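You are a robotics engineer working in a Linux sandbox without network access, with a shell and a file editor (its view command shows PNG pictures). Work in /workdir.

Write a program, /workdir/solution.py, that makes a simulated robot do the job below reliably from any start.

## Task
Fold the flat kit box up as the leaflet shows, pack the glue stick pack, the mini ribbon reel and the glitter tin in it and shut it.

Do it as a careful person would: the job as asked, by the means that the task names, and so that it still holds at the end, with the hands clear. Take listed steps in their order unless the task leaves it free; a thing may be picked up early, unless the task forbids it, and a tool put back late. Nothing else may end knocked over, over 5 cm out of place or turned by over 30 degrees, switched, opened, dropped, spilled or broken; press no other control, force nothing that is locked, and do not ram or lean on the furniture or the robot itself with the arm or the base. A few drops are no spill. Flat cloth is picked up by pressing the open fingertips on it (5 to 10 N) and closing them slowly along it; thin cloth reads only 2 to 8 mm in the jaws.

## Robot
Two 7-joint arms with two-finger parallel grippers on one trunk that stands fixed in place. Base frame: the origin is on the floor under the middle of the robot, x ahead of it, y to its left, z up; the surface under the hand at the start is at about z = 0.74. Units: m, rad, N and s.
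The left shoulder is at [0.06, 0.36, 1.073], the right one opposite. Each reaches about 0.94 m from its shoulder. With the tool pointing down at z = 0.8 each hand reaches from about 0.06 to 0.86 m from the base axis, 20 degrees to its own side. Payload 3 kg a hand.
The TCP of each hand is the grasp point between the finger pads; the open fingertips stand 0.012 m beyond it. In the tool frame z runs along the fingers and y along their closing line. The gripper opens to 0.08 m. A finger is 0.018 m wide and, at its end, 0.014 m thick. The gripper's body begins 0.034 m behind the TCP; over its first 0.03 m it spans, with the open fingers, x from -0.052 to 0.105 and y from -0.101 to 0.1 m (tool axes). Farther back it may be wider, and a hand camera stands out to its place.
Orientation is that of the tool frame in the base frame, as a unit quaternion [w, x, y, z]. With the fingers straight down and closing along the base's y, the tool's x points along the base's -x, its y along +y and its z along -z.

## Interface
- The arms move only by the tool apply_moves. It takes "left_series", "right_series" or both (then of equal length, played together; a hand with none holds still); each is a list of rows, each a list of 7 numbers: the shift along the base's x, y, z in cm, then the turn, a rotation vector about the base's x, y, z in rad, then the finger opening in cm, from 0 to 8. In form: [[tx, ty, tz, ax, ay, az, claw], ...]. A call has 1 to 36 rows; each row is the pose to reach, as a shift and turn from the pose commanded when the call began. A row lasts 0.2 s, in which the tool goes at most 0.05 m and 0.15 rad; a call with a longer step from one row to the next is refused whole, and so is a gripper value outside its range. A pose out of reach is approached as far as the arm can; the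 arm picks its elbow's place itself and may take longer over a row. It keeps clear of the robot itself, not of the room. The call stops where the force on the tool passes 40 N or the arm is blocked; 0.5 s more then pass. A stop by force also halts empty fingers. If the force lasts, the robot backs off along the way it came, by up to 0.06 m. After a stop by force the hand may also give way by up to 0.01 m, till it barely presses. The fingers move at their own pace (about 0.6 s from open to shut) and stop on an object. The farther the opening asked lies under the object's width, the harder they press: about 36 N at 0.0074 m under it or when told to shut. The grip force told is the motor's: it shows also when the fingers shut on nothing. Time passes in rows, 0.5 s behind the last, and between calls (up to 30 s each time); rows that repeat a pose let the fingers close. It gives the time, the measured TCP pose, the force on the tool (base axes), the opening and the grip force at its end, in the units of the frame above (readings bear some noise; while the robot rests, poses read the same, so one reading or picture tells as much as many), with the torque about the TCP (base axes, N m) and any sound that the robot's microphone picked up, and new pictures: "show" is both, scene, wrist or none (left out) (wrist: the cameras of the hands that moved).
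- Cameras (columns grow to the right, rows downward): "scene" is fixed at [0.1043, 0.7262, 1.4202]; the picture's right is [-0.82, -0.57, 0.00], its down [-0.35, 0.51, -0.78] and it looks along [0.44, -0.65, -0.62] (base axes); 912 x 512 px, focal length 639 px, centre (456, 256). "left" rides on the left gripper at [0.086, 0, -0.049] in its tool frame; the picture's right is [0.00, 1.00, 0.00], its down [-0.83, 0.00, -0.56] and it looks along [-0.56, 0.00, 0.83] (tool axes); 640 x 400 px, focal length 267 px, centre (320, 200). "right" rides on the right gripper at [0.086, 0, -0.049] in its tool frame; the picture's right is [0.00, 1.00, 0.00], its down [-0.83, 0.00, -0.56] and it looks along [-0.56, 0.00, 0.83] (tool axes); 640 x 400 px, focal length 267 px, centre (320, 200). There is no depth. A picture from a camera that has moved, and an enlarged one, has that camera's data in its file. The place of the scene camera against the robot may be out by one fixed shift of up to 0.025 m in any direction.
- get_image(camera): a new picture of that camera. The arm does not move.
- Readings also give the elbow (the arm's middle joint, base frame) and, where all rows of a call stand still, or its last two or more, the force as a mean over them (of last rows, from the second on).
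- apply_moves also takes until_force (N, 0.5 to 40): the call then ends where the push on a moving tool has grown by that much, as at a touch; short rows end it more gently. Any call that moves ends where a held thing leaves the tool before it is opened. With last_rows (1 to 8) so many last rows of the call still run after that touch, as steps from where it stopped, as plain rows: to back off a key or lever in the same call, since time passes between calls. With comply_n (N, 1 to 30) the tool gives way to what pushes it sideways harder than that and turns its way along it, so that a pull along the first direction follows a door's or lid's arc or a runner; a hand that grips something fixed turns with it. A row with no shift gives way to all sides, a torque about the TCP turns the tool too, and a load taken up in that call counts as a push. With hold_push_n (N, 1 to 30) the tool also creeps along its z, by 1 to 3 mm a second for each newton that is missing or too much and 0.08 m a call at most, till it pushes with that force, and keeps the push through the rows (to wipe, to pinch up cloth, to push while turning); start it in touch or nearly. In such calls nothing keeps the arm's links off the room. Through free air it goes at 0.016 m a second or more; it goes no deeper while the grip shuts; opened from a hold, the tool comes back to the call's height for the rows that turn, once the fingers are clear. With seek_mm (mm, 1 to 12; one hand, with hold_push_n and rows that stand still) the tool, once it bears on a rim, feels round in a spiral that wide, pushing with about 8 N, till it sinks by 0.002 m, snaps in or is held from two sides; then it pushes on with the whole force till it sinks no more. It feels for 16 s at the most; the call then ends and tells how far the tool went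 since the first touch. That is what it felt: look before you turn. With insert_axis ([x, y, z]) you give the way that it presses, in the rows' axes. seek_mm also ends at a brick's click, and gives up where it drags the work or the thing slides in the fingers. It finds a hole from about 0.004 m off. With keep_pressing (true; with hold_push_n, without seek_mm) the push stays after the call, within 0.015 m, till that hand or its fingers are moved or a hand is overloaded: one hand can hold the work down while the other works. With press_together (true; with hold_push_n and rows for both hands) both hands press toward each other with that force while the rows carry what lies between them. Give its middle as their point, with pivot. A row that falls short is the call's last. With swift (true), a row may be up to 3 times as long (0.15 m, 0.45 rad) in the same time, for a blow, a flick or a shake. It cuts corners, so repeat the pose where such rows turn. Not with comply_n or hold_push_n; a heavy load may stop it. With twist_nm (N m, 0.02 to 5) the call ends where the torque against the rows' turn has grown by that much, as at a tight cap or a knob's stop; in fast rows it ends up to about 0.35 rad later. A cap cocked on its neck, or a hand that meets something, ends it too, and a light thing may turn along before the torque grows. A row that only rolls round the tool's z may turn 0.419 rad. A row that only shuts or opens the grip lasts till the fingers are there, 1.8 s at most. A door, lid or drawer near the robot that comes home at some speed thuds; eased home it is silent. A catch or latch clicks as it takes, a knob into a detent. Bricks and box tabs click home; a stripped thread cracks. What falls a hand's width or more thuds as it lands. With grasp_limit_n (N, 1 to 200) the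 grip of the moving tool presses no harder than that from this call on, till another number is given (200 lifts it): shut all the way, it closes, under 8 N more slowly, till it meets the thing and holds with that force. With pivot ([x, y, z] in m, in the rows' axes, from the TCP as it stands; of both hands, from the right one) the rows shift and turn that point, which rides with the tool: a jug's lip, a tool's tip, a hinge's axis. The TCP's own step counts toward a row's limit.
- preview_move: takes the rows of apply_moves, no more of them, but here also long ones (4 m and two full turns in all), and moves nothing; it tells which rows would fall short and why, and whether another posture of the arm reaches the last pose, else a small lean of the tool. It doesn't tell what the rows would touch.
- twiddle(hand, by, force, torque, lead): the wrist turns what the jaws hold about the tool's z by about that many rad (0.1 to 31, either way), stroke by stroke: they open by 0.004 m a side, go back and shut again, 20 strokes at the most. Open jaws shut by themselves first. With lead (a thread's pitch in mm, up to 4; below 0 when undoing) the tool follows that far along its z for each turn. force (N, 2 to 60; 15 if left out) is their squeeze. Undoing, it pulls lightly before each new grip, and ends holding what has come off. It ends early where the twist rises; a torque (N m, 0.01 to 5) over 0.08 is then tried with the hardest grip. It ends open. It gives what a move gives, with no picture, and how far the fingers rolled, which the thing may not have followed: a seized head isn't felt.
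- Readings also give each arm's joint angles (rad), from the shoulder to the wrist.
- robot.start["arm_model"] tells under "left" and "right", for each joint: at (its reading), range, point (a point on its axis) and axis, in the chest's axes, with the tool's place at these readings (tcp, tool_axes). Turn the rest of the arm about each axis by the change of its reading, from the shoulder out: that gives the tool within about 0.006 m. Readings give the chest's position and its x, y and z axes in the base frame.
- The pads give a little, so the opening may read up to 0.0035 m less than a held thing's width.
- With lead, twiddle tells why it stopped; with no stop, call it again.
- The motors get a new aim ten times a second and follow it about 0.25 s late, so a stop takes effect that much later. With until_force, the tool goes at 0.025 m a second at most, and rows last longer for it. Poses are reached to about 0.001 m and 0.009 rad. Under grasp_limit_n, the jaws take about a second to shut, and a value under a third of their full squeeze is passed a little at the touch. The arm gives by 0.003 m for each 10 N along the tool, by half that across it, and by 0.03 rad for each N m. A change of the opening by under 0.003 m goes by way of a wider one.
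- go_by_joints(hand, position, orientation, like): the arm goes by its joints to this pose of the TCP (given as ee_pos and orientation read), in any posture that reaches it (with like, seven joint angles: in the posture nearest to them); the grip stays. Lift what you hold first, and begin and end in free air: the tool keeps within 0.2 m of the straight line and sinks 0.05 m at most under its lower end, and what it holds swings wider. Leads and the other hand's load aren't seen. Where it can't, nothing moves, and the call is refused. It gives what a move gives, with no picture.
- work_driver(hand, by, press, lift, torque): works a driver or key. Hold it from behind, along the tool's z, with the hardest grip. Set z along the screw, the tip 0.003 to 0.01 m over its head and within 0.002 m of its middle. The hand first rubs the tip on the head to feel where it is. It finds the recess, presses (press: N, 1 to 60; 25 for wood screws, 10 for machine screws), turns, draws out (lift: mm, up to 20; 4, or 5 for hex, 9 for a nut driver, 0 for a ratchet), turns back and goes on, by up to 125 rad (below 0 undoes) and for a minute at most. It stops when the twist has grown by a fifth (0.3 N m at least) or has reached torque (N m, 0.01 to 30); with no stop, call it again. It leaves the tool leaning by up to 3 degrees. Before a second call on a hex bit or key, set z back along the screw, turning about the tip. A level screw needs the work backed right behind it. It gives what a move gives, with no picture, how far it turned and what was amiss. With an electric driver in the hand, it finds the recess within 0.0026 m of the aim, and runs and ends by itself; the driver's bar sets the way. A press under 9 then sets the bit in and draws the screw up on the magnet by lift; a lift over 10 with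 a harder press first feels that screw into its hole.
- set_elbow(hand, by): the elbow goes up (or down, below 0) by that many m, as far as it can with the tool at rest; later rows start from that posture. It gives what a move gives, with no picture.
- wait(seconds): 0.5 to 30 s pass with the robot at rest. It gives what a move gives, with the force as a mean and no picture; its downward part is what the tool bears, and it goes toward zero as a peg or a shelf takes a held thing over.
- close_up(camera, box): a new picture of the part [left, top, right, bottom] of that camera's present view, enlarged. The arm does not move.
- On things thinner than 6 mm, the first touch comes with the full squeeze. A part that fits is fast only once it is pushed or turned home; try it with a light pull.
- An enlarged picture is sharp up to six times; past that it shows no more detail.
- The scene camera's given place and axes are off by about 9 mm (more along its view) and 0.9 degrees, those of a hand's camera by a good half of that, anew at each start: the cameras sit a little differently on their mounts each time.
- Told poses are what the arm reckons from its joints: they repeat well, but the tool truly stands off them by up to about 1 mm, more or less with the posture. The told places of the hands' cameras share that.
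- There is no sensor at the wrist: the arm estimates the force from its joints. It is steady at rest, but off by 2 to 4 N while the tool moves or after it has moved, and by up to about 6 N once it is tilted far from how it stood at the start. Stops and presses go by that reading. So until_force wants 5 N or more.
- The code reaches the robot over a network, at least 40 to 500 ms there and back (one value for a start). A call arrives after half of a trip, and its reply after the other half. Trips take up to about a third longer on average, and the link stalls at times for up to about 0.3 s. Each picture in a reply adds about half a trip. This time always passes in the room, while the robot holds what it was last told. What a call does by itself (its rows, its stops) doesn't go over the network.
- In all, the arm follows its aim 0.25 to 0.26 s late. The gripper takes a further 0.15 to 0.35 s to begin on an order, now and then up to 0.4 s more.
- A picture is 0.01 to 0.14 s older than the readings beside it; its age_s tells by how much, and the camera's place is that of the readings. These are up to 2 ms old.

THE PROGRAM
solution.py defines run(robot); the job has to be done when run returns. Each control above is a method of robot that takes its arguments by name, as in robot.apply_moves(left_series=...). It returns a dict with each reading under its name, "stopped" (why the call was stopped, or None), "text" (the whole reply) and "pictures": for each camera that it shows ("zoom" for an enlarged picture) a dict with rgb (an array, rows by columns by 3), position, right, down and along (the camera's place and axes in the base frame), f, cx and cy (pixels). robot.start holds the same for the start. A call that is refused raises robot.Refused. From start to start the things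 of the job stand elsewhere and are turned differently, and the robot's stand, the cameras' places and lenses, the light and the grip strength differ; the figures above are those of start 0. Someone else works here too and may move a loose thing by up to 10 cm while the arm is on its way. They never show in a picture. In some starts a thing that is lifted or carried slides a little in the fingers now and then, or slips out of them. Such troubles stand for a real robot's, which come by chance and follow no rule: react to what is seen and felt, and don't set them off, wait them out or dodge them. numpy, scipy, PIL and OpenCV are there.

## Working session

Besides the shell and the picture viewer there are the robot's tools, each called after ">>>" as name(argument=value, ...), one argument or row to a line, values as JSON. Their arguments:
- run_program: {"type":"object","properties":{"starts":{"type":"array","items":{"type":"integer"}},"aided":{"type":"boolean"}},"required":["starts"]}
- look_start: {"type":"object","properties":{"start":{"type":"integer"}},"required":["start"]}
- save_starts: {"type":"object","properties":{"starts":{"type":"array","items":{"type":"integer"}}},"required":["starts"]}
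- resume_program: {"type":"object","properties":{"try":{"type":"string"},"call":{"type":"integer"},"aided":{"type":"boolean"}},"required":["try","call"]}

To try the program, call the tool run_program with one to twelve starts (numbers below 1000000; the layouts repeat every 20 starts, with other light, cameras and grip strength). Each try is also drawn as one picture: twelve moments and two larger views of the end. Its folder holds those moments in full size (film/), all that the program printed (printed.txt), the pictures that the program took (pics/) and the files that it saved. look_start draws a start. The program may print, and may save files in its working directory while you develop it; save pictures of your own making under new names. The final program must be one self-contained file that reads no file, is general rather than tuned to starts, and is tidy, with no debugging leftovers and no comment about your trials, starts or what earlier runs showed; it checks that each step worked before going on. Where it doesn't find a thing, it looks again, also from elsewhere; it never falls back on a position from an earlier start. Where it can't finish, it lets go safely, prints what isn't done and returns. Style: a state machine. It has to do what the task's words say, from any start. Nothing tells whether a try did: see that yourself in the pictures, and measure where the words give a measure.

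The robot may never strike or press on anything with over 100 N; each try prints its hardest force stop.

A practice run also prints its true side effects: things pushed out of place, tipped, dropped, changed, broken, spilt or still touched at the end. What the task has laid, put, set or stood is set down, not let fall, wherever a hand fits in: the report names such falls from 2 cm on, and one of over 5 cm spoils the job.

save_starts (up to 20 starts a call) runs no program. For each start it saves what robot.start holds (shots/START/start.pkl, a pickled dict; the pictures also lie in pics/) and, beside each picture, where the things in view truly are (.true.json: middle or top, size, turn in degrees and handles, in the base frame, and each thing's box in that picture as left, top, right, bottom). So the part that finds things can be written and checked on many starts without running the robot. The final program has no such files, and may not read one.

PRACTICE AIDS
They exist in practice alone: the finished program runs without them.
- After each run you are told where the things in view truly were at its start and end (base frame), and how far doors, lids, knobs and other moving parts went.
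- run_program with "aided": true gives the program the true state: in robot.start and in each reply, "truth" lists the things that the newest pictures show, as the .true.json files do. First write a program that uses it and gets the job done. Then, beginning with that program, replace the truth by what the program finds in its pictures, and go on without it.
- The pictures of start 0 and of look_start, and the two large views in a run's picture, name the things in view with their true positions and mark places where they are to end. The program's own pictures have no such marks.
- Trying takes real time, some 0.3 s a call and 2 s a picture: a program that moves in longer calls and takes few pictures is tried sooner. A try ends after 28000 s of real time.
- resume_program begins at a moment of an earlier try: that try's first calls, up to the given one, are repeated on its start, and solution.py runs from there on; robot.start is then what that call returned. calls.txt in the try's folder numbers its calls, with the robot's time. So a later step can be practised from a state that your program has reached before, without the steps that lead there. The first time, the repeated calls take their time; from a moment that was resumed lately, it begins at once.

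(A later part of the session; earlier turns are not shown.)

```bash
cd /workdir; cat prog/b_vision.py
```

```text
# ---------------------------------------------------------------- the box's model

CARD = 3.0
NEAR, FAR = -1, 1
FRONT, BACK = -1, 1
SIDES = {NEAR: "near", FAR: "far"}
ENDS = {FRONT: "front", BACK: "back"}


class Panel:
    """A panel of the flat blank. Its outline begins and ends at the crease it hangs on."""

    def __init__(self, parent, outline, creases=()):
        self.parent, self.creases = parent, creases   # creases: {edge's number: the panel beyond it}
        self.outline = np.array([(x, y, CARD / 2) for x, y in outline])
        self.middle = self.outline.mean(0)
        self.axis = unit(self.outline[-1] - self.outline[0])
        if np.cross(self.axis, self.middle - self.outline[0])[2] < 0:
            self.axis = -self.axis


def mirrored(half):
    return [*half, *[(-x, y) for x, y in reversed(half)]]


PANELS = {
    "floor": Panel(None, mirrored([(86.5, -81.5), (86.5, 81.5)]),
                   {0: "far side", 1: "back wall", 2: "near side", 3: "front wall"}),
    "front wall": Panel("floor", mirrored([(87.6, -81.5), (87.6, -126.5)]), {1: "wall top"}),
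    "wall top": Panel("front wall", mirrored([(84, -126.5), (84, -133.5)]), {1: "inner wall"}),
    "inner wall": Panel("wall top", mirrored([(83.5, -133.5), (81, -176.5), (65, -176.5), (63, -180), (32, -180), (30, -176.5)])),
    "back wall": Panel("floor", mirrored([(86.5, 81.5), (86.5, 126.5)]), {1: "lid"}),
    "lid": Panel("back wall", mirrored([(82, 126.5), (82, 279)]), {0: "far wing", 1: "flap", 2: "near wing"}),
    "flap": Panel("lid", mirrored([(77.7, 279), (65.7, 316.7)])),
}
for sign, side_name in SIDES.items():
    for part, hung_on, corners, beyond in (
            ("side", "floor", [(86.5, -78.5), (131.5, -78.5), (131.5, 78.5), (86.5, 78.5)],
             {0: f"{side_name} front ear", 2: f"{side_name} back ear"}),
            ("front ear", f"{side_name} side", [(90, -78.5), (90, -137.5), (119.7, -137.5), (129.7, -117.5), (129.7, -78.5)], {}),
            ("back ear", f"{side_name} side", [(90, 78.5), (90, 130.7), (119.7, 130.7), (129.7, 110.7), (129.7, 78.5)], {}),
            ("wing", "lid", [(82, 132.7), (96, 138.2), (107.6, 152.3), (119.2, 175), (119.2, 259.3), (82, 273.3)], {})):
        PANELS[f"{side_name} {part}"] = Panel(hung_on, [(sign * x, y) for x, y in corners], beyond)


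def hanging_on(name):
    """The panel and all that moves with it."""
    return [name] + [other for child, panel in PANELS.items() if panel.parent == name for other in hanging_on(child)]


class Edges(NamedTuple):
    """Points along the panels' edges, in the box's frame."""
    points: np.ndarray
    along: np.ndarray
    outward: np.ndarray
    flat: np.ndarray   # whether the point lies on a cut edge against the table
    panel: np.ndarray

    def only(self, chosen):
        return Edges(*(field[chosen] for field in self))


def placements(angles):
    """For each panel, the rotation and the shift that take it from the flat blank to its place."""
    placed = {"floor": (np.eye(3), np.zeros(3))}
    for name in hanging_on("floor")[1:]:
        panel = PANELS[name]
        (R, shift), turn = placed[panel.parent], rotation(panel.axis, angles[name])
        placed[name] = R @ turn, shift + R @ (panel.outline[0] - turn @ panel.outline[0])
    return placed


def visible_edges(angles, eye, names=PANELS, spacing=4):
    """The cut and folded edges of the named panels that no other panel hides from the eye."""
    placed, parts = placements(angles), [(*np.zeros((3, 0, 3)), np.zeros(0, bool), np.zeros(0, str))]
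    for name in names:
        panel, (R, shift) = PANELS[name], placed[name]
        face = np.sign((eye - shift - R @ panel.middle) @ R[:, 2])
        creases = {len(panel.outline) - 1: name, **dict(panel.creases)}
        for number, (a, b) in enumerate(zip(panel.outline, np.roll(panel.outline, -1, 0))):
            fold = angles[creases[number]] if number in creases else None
            count = int(np.linalg.norm(b - a) // spacing)
            if count == 0 or (fold is not None and (fold < 30 or creases[number] != name)):
                continue
            along = unit(b - a)
            outward = np.cross(along, Z) * np.sign(np.cross(along, Z) @ (a - panel.middle))
            flat = fold is None and R[2, 2] > 0.8
            corner = face * CARD / 2 * (Z - np.tan(np.radians(min(fold or 0, 90) / 2)) * outward)
            if fold is None and not flat and (eye - shift - R @ a) @ R @ outward > 0:
                corner = -corner   # the flutes show, and the outline lies beyond them
            points = (a + corner + np.outer((np.arange(count) + 0.5) / count, b - a)) @ R.T + shift
            parts.append((points, *(np.repeat([field], count, 0) for field in (R @ along, R @ outward, flat)),
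                          np.full(count, name)))
    edges = Edges(*map(np.concatenate, zip(*parts)))
    hidden = edges.points[:, 2] < -3
    for name, (R, shift) in placed.items():
        outline = PANELS[name].outline
        origin, ends = (eye - shift) @ R, (edges.points - shift) @ R
        depth = np.sign(origin[2] - CARD / 2) * (CARD / 2 - ends[:, 2])
        through = ends + (origin - ends) * (depth / (depth + abs(origin[2] - CARD / 2) + 1e-9))[:, None]
        hidden |= (edges.panel != name) & (depth > 0.5) & np.all((through > outline.min(0) - 1) & (through < outline.max(0) + 1), axis=1)
    return edges.only(~hidden)


class Thing(NamedTuple):
    """A thing to be packed. It is gripped across its width; a round one has no length."""
    width: float
    length: float
    tint: tuple    # the weights of log red, green and blue by which it stands out
    level: float   # the height over its foot at which its outline shows
    spot: tuple    # its place in the box

    def outline(self, yaw, margin):
        if not self.length:
            return np.array([(self.width / 2 + margin) * heading(angle) for angle in range(0, 360, 15)])
        a, b = self.length / 2, self.width / 2
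        half = [(x * a, b + margin, 0) for x in np.linspace(-0.85, 0.85, 7)]
        half += [(a + margin, y * b, 0) for y in np.linspace(-0.6, 0.6, 5)]
        return np.r_[half, -np.array(half)] @ rotation(Z, yaw).T

    def lies_well(self, place, yaw):
        return np.linalg.norm(place[:2] - self.spot) < 10 and (not self.length or abs(wrap(yaw - 90, 180)) < 15)


THINGS = {"mini ribbon reel": Thing(52, 0, (0, 0, 4), 18, (38, -24)),
          "glitter tin": Thing(46, 0, (2.5, -1.7, -0.8), 9, (40, 31)),
          "glue stick pack": Thing(34, 104, (-2.5, 2.5, 0), 9, (-30, 5))}


# ---------------------------------------------------------------- seeing

FINGER_IN_PICTURE = np.array([(0, 400), (0, 385), (130, 300), (165, 268), (222, 268), (222, 355), (130, 400)])


def lookup(image, pixels):
    """The image's values at an array of [column, row] places; zero outside it."""
    table = np.ascontiguousarray(pixels, np.float32).reshape(-1, pixels.shape[-2], 2)
    return cv2.remap(image, table, None, cv2.INTER_LINEAR).reshape(*pixels.shape[:-1], -1)


def grid(reach, step):
    offsets = np.arange(-reach, reach + step / 2, step)
    return np.array([(x, y, 0) for x in offsets for y in offsets])


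class View:
    """One picture of a hand's camera, taken with the jaws wide open."""

    def __init__(self, picture, arm, other_hand):
        self.arm, self.logs = arm, np.log(picture["rgb"].astype(np.float32) + 6)
        self.told_place = 1000 * np.array(picture["position"])
        self.told_axes = Rotation.from_matrix(np.array([picture[key] for key in ("right", "down", "along")]).T)
        self.f, self.centre = picture["f"], np.array([picture["cx"], picture["cy"]]) - 0.5
        red, green, _ = np.moveaxis(self.logs, -1, 0)
        self.redness, self.brightness = red - green, (red + green) / 2
        self.clear = self.mask_hands(other_hand)
        self.slopes_at = {}

    @property
    def camera(self):
        """The camera's place and axes, with its mount's error taken out."""
        mount = self.arm.mount
        return (self.told_place + self.told_axes.apply(mount[:3]),
                (self.told_axes * Rotation.from_rotvec(np.radians(mount[3:6]))).as_matrix())

    def project(self, points):
        place, axes = self.camera
        local = (points - place) @ axes
        return self.centre + self.f * local[..., :2] / np.maximum(local[..., 2:], 20)

    def mask_hands(self, hand):
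        clear = np.ones(self.logs.shape[:2], np.float32)
        blocks = [((-26, 26), (-103, 103), (-130, -32)), ((-54, 107), (-22, 22), (-130, -45)),
                  ((-11, 11), (-hand.w / 2 - 22, hand.w / 2 + 22), (-34, 14))]
        outlines = [self.project(hand.p + np.array(list(itertools.product(*block))) @ hand.R.T) for block in blocks]
        for outline in (*outlines, FINGER_IN_PICTURE, FINGER_IN_PICTURE * [-1, 1] + [clear.shape[1], 0]):
            cv2.fillConvexPoly(clear, cv2.convexHull(outline.astype(np.int32)), 0)
        return cv2.erode(clear, np.ones((5, 5)), borderValue=0)

    def slopes(self, blur):
        """The slopes of redness and of brightness, scaled so that a plain edge gives about 1."""
        if blur not in self.slopes_at:
            planes = []
            for plane, step in ((self.redness, 0.05), (self.brightness, 0.2)):
                down, right = np.gradient(cv2.GaussianBlur(plane, (0, 0), blur))
                planes += [slope * self.clear * 2.5 * np.hypot(blur, 0.8) / step for slope in (right, down)]
            self.slopes_at[blur] = np.dstack(planes).astype(np.float32)
        return self.slopes_at[blur]

    def edges(self, frame, angles, names=PANELS, spacing=4):
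        edges = visible_edges(angles, frame.to_local(self.camera[0]), names, spacing)
        if len(edges.points) == 0:
            return edges
        return edges.only(lookup(self.clear, self.project(frame.to_base(edges.points)))[:, 0] > 0.5)

    def trace(self, frame, edges):
        """The edges' pixels, and their normals in the picture, which point off the card."""
        pixels, ahead, beside = (self.project(frame.to_base(edges.points + step))
                                 for step in (0, edges.along, edges.outward))
        normals = (ahead - pixels)[:, ::-1] * [1, -1]
        normals *= np.sign(np.sum(normals * (beside - pixels), 1, keepdims=True) + 1e-9)
        return pixels, normals / (np.linalg.norm(normals, axis=1, keepdims=True) + 1e-9)

    def contrast(self, pixels, normals, flat, blur):
        """How strong an edge lies there. The table is redder than flat card; other edges may go either way."""
        red_x, red_y, bright_x, bright_y = np.moveaxis(lookup(self.slopes(blur), pixels), -1, 0)
        nx, ny = np.moveaxis(normals, -1, 0)
        red, bright = red_x * nx + red_y * ny, bright_x * nx + bright_y * ny
        crosswise = np.hypot(0.5 * (red_y * nx - red_x * ny), bright_y * nx - bright_x * ny)
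        return np.where(flat, red, np.maximum(np.hypot(0.5 * red, bright) - crosswise, 0))

    def support(self, frame, edges, blur=1.2):
        """How well the picture bears each point out, up to 1."""
        if len(edges.points) == 0:
            return np.zeros(0)
        return np.tanh(self.contrast(*self.trace(frame, edges), edges.flat, blur))

    def search(self, frame, angles, reach, swing, step):
        """The best of a grid of places and turns of the box around the frame."""
        eye = frame.to_local(self.camera[0])
        edges = visible_edges(angles, eye, spacing=12)
        blur = round(float(np.clip(0.6 * step * self.f / np.linalg.norm(eye), 1.2, 4)), 1)
        shifts, best = grid(reach, step), []
        for yaw in frame.yaw + np.arange(-swing, swing + 0.01, step / 3):
            turned = frame.placed(*frame.origin[:2], yaw)
            pixels = self.project(turned.to_base(edges.points) + shifts[:, None])
            scores = np.tanh(self.contrast(pixels, self.trace(turned, edges)[1], edges.flat, blur)).sum(1)
            best.append((scores.max(), *(frame.origin + shifts[scores.argmax()])[:2], yaw))
        return frame.placed(*max(best)[1:])

    def match(self, frame, angles, reach):
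        """Looks across each edge for its true place; gives a function for the misfit of a frame, in pixels."""
        edges = self.edges(frame, angles)
        pixels, normals = self.trace(frame, edges)
        offsets = np.arange(-reach, reach + 0.1, 0.25)
        profiles = sum(self.contrast(pixels[:, None] + normals[:, None] * offsets[:, None] + slide * normals[:, None, ::-1] * [1, -1],
                                     normals[:, None], edges.flat[:, None], 1.0) for slide in (-1.5, 0, 1.5)) / 3
        peak = profiles.argmax(1)
        found = pixels + normals * offsets[peak, None]
        weights = np.tanh(np.maximum(profiles.max(1) - 0.3, 0)) * (peak % (len(offsets) - 1) > 0)
        weights *= np.where(edges.flat, 1, 0.3)
        return lambda frame: weights * np.sum(normals * (self.project(frame.to_base(edges.points)) - found), 1)

    def evidence(self, frame, angles):
        """How well the picture bears the whole shape out; edges that fall together count once."""
        edges = self.edges(frame, angles, spacing=2)
        pixels = self.project(frame.to_base(edges.points))
        neighbours = KDTree(pixels).query_ball_point(pixels, 4, return_length=True)
        return np.sum((self.support(frame, edges) - 0.35) / neighbours)

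    def angle(self, frame, angles, name, low, high):
        """The angle in that range at which the picture bears a panel out best."""
        return max(np.arange(low, high + 0.1, 2.0), key=lambda angle: self.evidence(frame, {**angles, name: angle}))

    def agreement(self, frame, angles):
        edges = self.edges(frame, angles)
        return self.support(frame, edges).sum() / max(len(edges.points), 100)

    def locate(self, frame, angles, ranges, shapes):
        """The box's frame and its panels' angles, or None if it does not show near the frame.

        The angles are taken from the shape that fits best; those in `ranges` are then measured.
        """
        found = []
        for reach, swing, step in ((15, 5, 3), (125, 25, 5)):
            placed = fit([self], self.search(frame, angles, reach, swing, step), angles)
            shape = max(({**angles, **shape} for shape in shapes), key=lambda shape: self.evidence(placed, shape))
            for name, (low, high) in ranges.items():
                shape[name] = self.angle(placed, shape, name, low, high)
            placed = fit([self], placed, shape)
            found.append((self.agreement(placed, shape), placed, shape))
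            if found[0][0] > 0.58:
                break
        agreement, placed, shape = max(found, key=lambda entry: entry[0])
        return (placed, shape) if agreement > 0.42 else None

    def table_edge(self, y, limit):
        """The x at which the table's front edge shows as a long step from the dark floor."""
        xs = np.arange(170, limit, 2.0)
        pixels = self.project(np.array([[(x, y + along, TABLE_HEIGHT) for x in xs] for along in range(-400, 200, 10)]))
        return xs[np.median(lookup(self.slopes(1.5), pixels)[..., 2:] @ unit(pixels[40, -1] - pixels[40, 0]), 0).argmax()]

    def find(self, thing, around, reach):
        """The place and yaw of a thing near a point on its level, or None if it does not show there."""
        plane = cv2.GaussianBlur(self.logs @ np.float32(thing.tint), (0, 0), 1.0)
        plane = np.dstack([plane, self.clear])

        def best(centre, shifts, yaws, margin):
            found = []
            for yaw in yaws if thing.length else [0]:
                inner, outer = (lookup(plane, self.project(centre + shifts[:, None] + thing.outline(yaw, by)))
                                for by in (-margin, margin))
                steps = np.tanh(inner[..., 0] - outer[..., 0]) * inner[..., 1] * outer[..., 1]
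                scores = steps.mean(1) - steps.std(1)
                near_top = scores > scores.max() - 0.04
                near_top &= np.linalg.norm(shifts - shifts[scores.argmax()], axis=1) < 2 * margin
                found.append((scores.max(), yaw, centre + shifts[near_top].mean(0)))
            return max(found, key=lambda entry: entry[0])

        score, yaw, place = best(around + thing.level * Z, grid(reach, 4), range(0, 180, 6), 5)
        _, yaw, place = best(place, grid(6, 0.5), np.arange(yaw - 5, yaw + 5.1, 0.5), 3)
        return (place - thing.level * Z, yaw) if score > 0.45 else None

    def clutter(self, place, width, across):
        """How many edges show where the fingers would come down on both sides of a thing."""
        aside = np.cross(across, Z)
        spots = np.array([place + 6 * Z + sign * (width / 2 + out) * across + off * aside
                          for sign in (-1, 1) for out in range(6, 28, 2) for off in range(-12, 13, 2)])
        return np.linalg.norm(lookup(self.slopes(1.2), self.project(spots)), axis=1).mean()


def fit(views, frame, angles, arms=()):
    """Refines the box's frame on the pictures, and with it the mounts of these arms' cameras."""
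    spread = np.tile([3, 3, 3, 0.3, 0.3, 0.3], len(arms))

    def take(values):
        for arm, mount in zip(arms, values[3:].reshape(-1, 6)):
            arm.mount = mount
        return frame.placed(*values[:3])

    values = np.r_[frame.origin[:2], frame.yaw, *(arm.mount for arm in arms)]
    for reach in (12, 8, 6, 4, 3, 2) if arms else (6, 4, 3, 2):
        matches = [view.match(take(values), angles, reach) for view in views]

        def misfit(trial):
            placed = take(trial)
            pixels = np.concatenate([match(placed) for match in matches])
            return np.r_[np.arcsinh(pixels * 6 / reach) * reach / 6, 2 * trial[3:] / spread]

        values = least_squares(misfit, values, max_nfev=15).x
    return take(values)
```

```bash
cd /workdir; cat prog/c_job.py | head -400
```

```text
# ---------------------------------------------------------------- the job

FRONT_HINGE = np.array([0, -81.5, 1.5])
BACK_HINGE = np.array([0, 81.5, 1.5])
WALL, LID, WING, FLAP = 45.0, 152.5, 38.0, 37.0

WORK_Y = 290   # where the box is folded, clear of the tray

LID_VIEW = camera_at((0, 230, 250), Y, -12)
LID_END_VIEW = camera_at((0, 285, 260), Y, -12)
LONG_VIEW = camera_at((0, -170, 290), -Y, 8)
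FRONT_VIEW = camera_at((0, -240, 200), -Y, 8)
TOP_VIEW = camera_at((0, -60, 270), -Y, -15)
LEFT_ASIDE = camera_at((0, 420, 330), Y, 0)
RIGHT_ASIDE = camera_at((-20, -300, 260), -Y, 0)
DEEP_PINCH = tip((0, -78.8, 10), tool(-X, -8), 0)

SIDES_UP = {"near side": (56, 100), "far side": (56, 100)}
FRONT_FLAT = {"front wall": 0, "wall top": 0, "inner wall": 0}
FRONT_RAISED = {"front wall": 43, "wall top": 5, "inner wall": 20}
FRONT_SPRUNG = {"front wall": 52, "wall top": 40, "inner wall": 66}
FRONT_LOCKED = {"front wall": 90, "wall top": 88, "inner wall": 92, "near side": 89, "far side": 89}
LID_OPEN = {"back wall": 38, "lid": 22, "flap": 48}
LID_SHUT = {"back wall": 87, "lid": 93, "flap": 87}


def side_hinge(side, y):
    return np.array([86.5 * side, y, 1.5])


def on_lid(back, lid, r, out=1.5):
    return on_panel(on_panel(BACK_HINGE, Y, back, WALL, 0), Y, back + lid, r, out)


def astride(edge_of, outward, angle, slant, R, depth=16, gap=0, w=None, edge=0):
    """Fingers on both sides of a panel's free edge, slanting to it; at 90 degrees they pinch it."""
    tilt = slant - angle
    w = w or (3 + depth * cos(slant)) / sin(slant)
    point = on_panel(edge_of, outward, 90 - tilt, -depth, gap)
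    return tip(point, rotation(np.cross(Z, outward), tilt) @ R, w, edge, outward).opened(w - 3)


class Job:
    """The state machine. A state looks at the box, does what is still missing and names the next state."""

    RETRY_FROM = {"calibrate": "survey", "lock_tabs": "inner_wall", "flap": "back_wall", "shut": "inspect"}
    MOST_VISITS, MOST_FAILURES = 16, 5

    def __init__(self, robot):
        self.rig = Rig(robot)
        self.left, self.right = self.rig.left, self.rig.right
        self.angles = dict.fromkeys(PANELS, 0.0)
        self.overview = None   # the picture in which the blank was found
        self.work_x = None     # how far ahead the box is folded
        self.grip = None       # the right hand's pose, in the base frame, when it pinched the box
        self.unpacked = list(THINGS)

    def run(self):
        state, visits, failures = "survey", Counter(), Counter()
        while state != "done":
            visits[state] += 1
            if visits[state] > self.MOST_VISITS or failures[state] >= self.MOST_FAILURES:
                self.let_go()
                print(f"Not done: the box is not shut; gave up at the step '{state}'.",
                      f"Not packed: {', '.join(self.unpacked) or 'nothing'}.")
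                return
            try:
                state = getattr(self, state)()
            except Failed as failure:
                print(f"{state}: {failure}; trying again.")
                failures[state] += 1
                self.let_go()
                state = self.RETRY_FROM.get(state, state)
        print("The box is folded, packed and shut.")

    def let_go(self):
        """Sets the box level again and takes both hands off it."""
        for arm in (self.left, self.right):
            arm.settle()
        for arm, aside in ((self.left, LEFT_ASIDE), (self.right, RIGHT_ASIDE)):
            try:
                if arm.job == "front wall":
                    arm.follow(self.held, step=10)
                arm.release()
                if self.overview:
                    arm.fly(aside)
            except Failed as failure:
                print(f"letting go: {failure}")

    def locate(self, arm, pose, ranges=None, shapes=({},)):
        """Looks where the box lies and how its panels stand; looks again if it has moved or does not show."""
        for raised in (0, 0, 80, 160):
            view = arm.look(pose.shifted(raised * Z))
            found = view.locate(self.rig.frame, self.angles, ranges or {}, shapes)
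            if found:
                moved = found[0].distance(self.rig.frame)
                self.rig.frame, self.angles = found
                if moved < 20:
                    return view
                if self.left.job or self.right.job:
                    raise Failed("the box has moved under the hand")
        raise Failed("the box is not to be seen")

    # ---- ways to hold the box

    def hold_floor(self, arm, x, y, lean, w):
        if arm.job != "floor":
            arm.press_on(tip((x, y, 3), tool(np.sign(y) * Y, lean), w, FINGER_EDGE), 20)
            arm.job = "floor"

    def pinch_near_side(self):
        if self.right.job == "side" and 1 < self.right.width < 5:
            return
        R, point = tool(-Y, 20), on_panel(side_hinge(NEAR, -30), -X, 90, 28, 0)
        outside = tip(point, R, 80, FINGER_EDGE, -X)
        if self.right.job != "at side":
            self.right.fly(outside.shifted([-22, 0, 90]))
            self.right.follow(outside.shifted(-22 * X))
        self.right.follow(outside, tip(point, R, 20, FINGER_EDGE, -X), tip(point, R, 0, FINGER_EDGE),
                          STAY, STAY, step=10)
        if not 1 < self.right.width < 5:
            raise Failed("the near side is not between the fingers")
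        self.right.job, self.grip = "side", self.right.target

    def pinch_front_wall(self):
        arm, pose = self.right, tip((0, -78, 20), tool(-X), 30)
        if arm.job == "front wall" and 7 < arm.width < 12 and np.linalg.norm(self.held.p - pose.p) < 5:
            return
        arm.fly(pose.shifted(100 * Z))
        arm.follow(pose, Pose(w=0), STAY, STAY)
        if not 7 < arm.width < 12:
            raise Failed("the doubled front wall is not between the fingers")
        arm.job, self.grip = "front wall", arm.target

    @property
    def held(self):
        """The pose in which the right hand has pinched the box."""
        return self.rig.frame.pose_to_local(self.grip)

    def square_up(self, y, pinch):
        """Draws the box to stand square at the place of work; tells whether it had to be moved."""
        goal = self.rig.frame.placed(self.work_x, y, 0)
        if goal.distance(self.rig.frame) < 15:
            return False
        pinch()
        self.rig.frame, held = goal, self.held
        self.left.fly(LEFT_ASIDE)
        self.right.follow(held, STAY, step=15)
        self.grip = self.right.target
        return True

    # ---- getting ready

    def survey(self):
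        self.rig.frame, self.overview = self.rig.frame.placed(0, 0, 0), None
        self.right.fly(camera_at((360, -300, 450), -X, -15))
        for x, y in ((360, 200), (420, 80), (420, 330)):
            view = self.left.look(camera_at((x, y, 470), -X, -18))
            frame = fit([view], view.search(Frame(x + 140, y - 50, 0), self.angles, 220, 50, 6), self.angles)
            if view.agreement(frame, self.angles) > 0.36:
                self.rig.frame, self.overview = frame, view
                return "calibrate"
        raise Failed("the flat box is not to be seen")

    def calibrate(self):
        """Finds how both hands' cameras sit on their mounts, from views of the blank from two sides each."""
        views = [self.overview]
        for arm, poses, aside in (
                (self.left, (camera_at((-60, 70, 340), -X, -22), camera_at((0, 170, 330), Y, -15)), LEFT_ASIDE),
                (self.right, (camera_at((-150, -90, 280), -X, -5), camera_at((-20, -170, 280), -Y, -3)), RIGHT_ASIDE)):
            views += [arm.look(pose) for pose in poses]
            arm.fly(aside)
        frame = fit(views, self.rig.frame, self.angles, (self.left, self.right))
        if min(view.agreement(frame, self.angles) for view in views) < 0.4:
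            raise Failed("the views of the flat box do not agree")
        self.rig.frame = frame
        self.work_x = max(445, self.overview.table_edge(frame.origin[1], frame.origin[0] - 60) + 110)
        return "near_side"

    # ---- the sides

    def pry_side(self, arm, side, y, w, newtons):
        """Rubs a fingertip up the edge of a flat side until the crease gives."""
        outward = side * X

        def at(r, z):
            return tip(side_hinge(side, y) + r * outward + (z - 1.5) * Z, tool(-X), w, 9 * side)

        arm.fly(at(52, 110))
        for _ in range(4):
            arm.follow(at(52, 6))
            arm.graze()
            arm.touch(-outward, 24)
            arm.push(-outward, newtons,
                     [WALL * ((cos(a) - 1) * outward + sin(a) * Z) for a in (*[0] * 6, *np.arange(3, 41, 3.5))])
            log('  pry', arm.force, arm.aim.tip)
            carried = arm.force @ outward > 6
            arm.follow(arm.aim.shifted((0 if carried else 5) * Z), at(57, 30), STAY)
            arm.settle()
            if carried:
                arm.rise(80)
                return
        raise Failed("the side's edge did not come up")

    def stand_side(self, arm, side, y, camera):
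        """Gets a finger under the pried side, stands it up and bends it nearly flat over the floor."""
        R = tool(camera, 20, side * X, 2.7)

        def under(r, z):
            return tip((side * (86.5 + r), y, z), R, 80, FINGER_EDGE, side * X)

        def behind(angle, r):
            return tip(on_panel(side_hinge(side, y), side * X, angle, r), R, 80, FINGER_EDGE, side * X)

        arm.fly(under(53, 110))
        arm.follow(under(53, 4))
        arm.follow(under(41, 4), *[under(WALL * cos(a) + 1.5 * sin(a) - np.interp(a, (15, 30, 50, 70), (7, 6, 4, 2)),
                                         max(4, WALL * sin(a) - 5))
                                   for a in (15, 20, 30, 40, 50, 60, 70, 80, 88, 95)], step=8)
        arm.follow(*[behind(a, np.interp(a, (95, 120), (38, 33))) for a in (*range(100, 151, 10), 159)], STAY, step=4)
        arm.follow(*[behind(a, 33) for a in (135, 120, 105, 90, 75)], step=8)

    def near_side(self):
        self.locate(self.right, FRONT_VIEW, {"near side": (0, 100)})
        self.hold_floor(self.left, 42 if self.angles["far side"] < 30 else 20, 20, 30, 60)
        if self.angles["near side"] < 9:
            self.pry_side(self.right, NEAR, -35, 40, 15)
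            return "near_side"
        self.stand_side(self.right, NEAR, -30, -Y)
        self.right.job = "at side"
        self.pinch_near_side()
        self.left.rise(100)
        self.angles.update({"near side": 88, "near front ear": -7, "near back ear": -7})
        return "far_side"

    def brace(self):
        """One finger bears on the floor, and the other backs the foot of the near side."""
        def at(w, z):
            return tip((-44, -64, z), tool(-Y), w, 0, X)

        if self.right.job == "side":
            self.right.follow(self.held.opened(30), at(66, 30), at(66, 8), step=15)
            self.right.touch(-Z, 10)
        else:
            self.right.land(at(66, 3))
        self.right.follow(STAY, STAY, STAY, hold_push_n=5, insert_axis=[0, 0, -1])
        self.right.follow(STAY, *[at(w, 3) for w in (62, 58, 54, 50, 46, 44)], STAY, hold_push_n=12, insert_axis=[0, 0, -1])
        self.right.press(20)
        self.right.job = "brace"

    def far_side(self):
        self.locate(self.left, LID_VIEW, {"near side": (56, 100), "far side": (0, 100)})
        if self.angles["far side"] > 66:
            self.right.release()
            self.angles.update({"near side": 75, "far front ear": -5, "far back ear": -5})
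            return "back_ears"
        if self.square_up(WORK_Y, self.pinch_near_side):
            return "far_side"
        if self.right.job != "brace":
            self.brace()
        elif self.angles["far side"] < 9:
            self.pry_side(self.left, FAR, 25, 80, 18)
        else:
            self.stand_side(self.left, FAR, 50, Y)
            self.left.rise(100)
            self.angles["far side"] = 74
        return "far_side"

    # ---- the ears

    def fold_ear(self, arm, side, end):
        """One finger sweeps the ear round and presses it flat, while the other backs the side."""
        hinge = np.array([side * 91.5, end * 74.5, 20])

        def at(angle, backing=110):
            R = tool(end * Y, np.interp(angle, (-22, 40), (32, 20)) if side == NEAR else 20)
            point = hinge + [-side * (35 * sin(angle) - 12 * cos(angle)), end * (35 * cos(angle) + 12 * sin(angle)), 0]
            return tip(point, R, max(4, backing - side * point[0] - 7), 0, -side * X, 7)

        arm.fly(at(-26).shifted([-15 * side, 30 * end, 75]))
        arm.follow(at(-26).shifted(36 * Z), at(-26))
        arm.follow(*[at(a) for a in (-12, 0, 20, 40, 60, 80, 95)], at(105, 98), at(112, 90), at(125, 90),
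                   at(140, 90), step=7)
        arm.follow(tip((side * 81, end * 43.5, 20), tool(end * Y, 20), 14), STAY, STAY, step=4)
        arm.follow(at(140, 90), at(125, 90), at(112, 90), at(95, 92), STAY, at(95, 92).shifted(70 * Z), step=10)
        self.angles[f"{SIDES[side]} {ENDS[end]} ear"] = 90

    def open_ears(self, arm, view, end):
        """Looks which of the ears at that end are not yet folded in."""
        names = {side: f"{SIDES[side]} {ENDS[end]} ear" for side in (FAR, NEAR)}
        self.locate(arm, view, {**SIDES_UP, **dict.fromkeys(names.values(), (-10, 112))})
        return [side for side, name in names.items() if self.angles[name] < 76]

    def back_ears(self):
        sides = self.open_ears(self.left, LID_VIEW, BACK)
        if not sides:
            self.right.release()
            return "front_ears"
        if self.square_up(WORK_Y, self.pinch_near_side):
            return "back_ears"
        if self.right.job == "floor":
            self.fold_ear(self.left, sides[0], BACK)
        else:
            self.hold_floor(self.right, 0, -60, 4, 80)
        return "back_ears"

    def front_ears(self):
        sides = self.open_ears(self.right, FRONT_VIEW, FRONT)
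        if not sides:
            return "front_wall"
        if self.left.job == "floor":
            self.fold_ear(self.right, sides[0], FRONT)
        else:
            self.hold_floor(self.left, 0, 36, 4, 80)
        return "front_ears"

    # ---- the doubled front wall

    def front_wall(self):
        """Rubs the long front panel off the table and stands it up against the ears."""
        arm = self.right
        self.locate(arm, FRONT_VIEW, {"front wall": (0, 70)}, (FRONT_FLAT, FRONT_RAISED))
        if self.angles["front wall"] > 28:
            self.left.release()
            return "inner_wall"
        self.hold_floor(self.left, 0, 36, 4, 80)

        def at(r, z, lean=0):
            return tip((0, -81.5 - r, z), tool(-Y, lean), 30, -9)

        arm.fly(at(104.5, 110))
        arm.follow(at(104.5, 6))
        arm.graze()
        arm.touch(Y, 24)
        arm.push(Y, 14, [(0, z * z / 130, z) for z in (*[0] * 5, 1, 2, 3, 4, 5, 7, 9, 11, 13, 15)])
        arm.follow(at(88, 21), at(83, 27), at(77, 32), at(72, 36), step=3)
        arm.follow(at(99.5, 35), at(104.5, 5))
        arm.settle()
        arm.follow(at(100.5, 3), at(89, 7), at(80, 18, 4), at(71, 27, 10),
                   *[at(75 * cos(a), 75 * sin(a), min(22, a / 2)) for a in range(30, 111, 10)], step=6)
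        arm.follow(at(-10, 85, 22), at(30, 90, 22), at(50, 130, 20))
        self.angles.update(FRONT_RAISED)
        return "front_wall"

    def hold_back_ears(self):
        """Bears down on both back ears, which draws the sides upright."""
        def at(z, w):
            return tip((0, 78.5, z), tool(Y, 22), w, 2)

        self.left.fly(at(130, 80))
        self.left.follow(at(56, 80))
        if not self.left.touch(-Z, 14):
            raise Failed("the back ears are not under the fingers")
        z = self.left.aim.tip[2]
        self.left.follow(*[pose for k in np.linspace(0, 1, 5)
                           for pose in (at(z - 2 + k * (38.5 - z), 80 - 22 * k), STAY)])
        self.left.press(28)
        self.left.job = "ears"

    def inner_wall(self):
        """Rolls the front wall over the ears and pinches its inner half down."""
        arm = self.right
        arm.fly(RIGHT_ASIDE)
        self.locate(self.left, LID_VIEW, SIDES_UP, (FRONT_RAISED, FRONT_SPRUNG, FRONT_LOCKED))
        if self.angles["front wall"] == FRONT_LOCKED["front wall"]:
            return "seat_tabs"
        self.hold_back_ears()

        def finger(point, tilt=20):
            return tip(point, tool(-X, 0, -Y, tilt), 45, 0, Y, 12)

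        def by_crease(front, top, clear=0):
            crease = on_panel(on_panel(FRONT_HINGE, -Y, front, WALL, 0), -Y, front + top, 7, 0)
            return finger(on_panel(crease, -Y, front + top + 22, 7, 1.5 + clear))

        def over(angle, r):
            return finger((0, -81.5 + r * sin(angle), 46.5 + r * cos(angle)))

        def around(angle, r, tilt, lean=0):
            y, z = -75 + r * cos(angle) + 1.5 * sin(angle), 49 - r * sin(angle) + 1.5 * cos(angle)
            return tip((0, y, z), tool(-X, lean, -Y, tilt), (y + 83.3) / cos(tilt), 0, Y)

        # The narrow wall top is bent first, from close by: else the weaker crease takes the whole bend.
        arm.fly(by_crease(40, 5, 25).shifted(80 * Z))
        arm.follow(by_crease(40, 5, 25))
        arm.follow(*[by_crease(a, 5) for a in range(50, 91, 10)], step=6)
        arm.follow(*[by_crease(92, a) for a in (20, 35, 50)], finger((0, -69, 51), 8), finger((0, -68, 47), 0),
                   finger((0, -67.5, 41), 0), STAY, step=2)
        arm.follow(finger((0, -68, 49), 0), over(42, 15), over(55, 30), over(62, 44), over(72, 46),
                   around(-5, 36, 20), around(20, 35, 20), around(40, 34, 15), around(55, 34, 10),
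                   around(62, 38, 5, -4), around(70, 39, 2, -8), around(80, 39, 0, -8), DEEP_PINCH, step=4)
        for lift in (0, 5, 10):
            arm.follow(DEEP_PINCH.shifted(lift * Z), STAY, STAY, STAY, STAY)
            if arm.width < 12:
                break
            arm.follow(DEEP_PINCH.shifted(lift * Z).opened(26), STAY, STAY)
        if not 7 < arm.width < 12:
            raise Failed("the inner wall did not come down")
```

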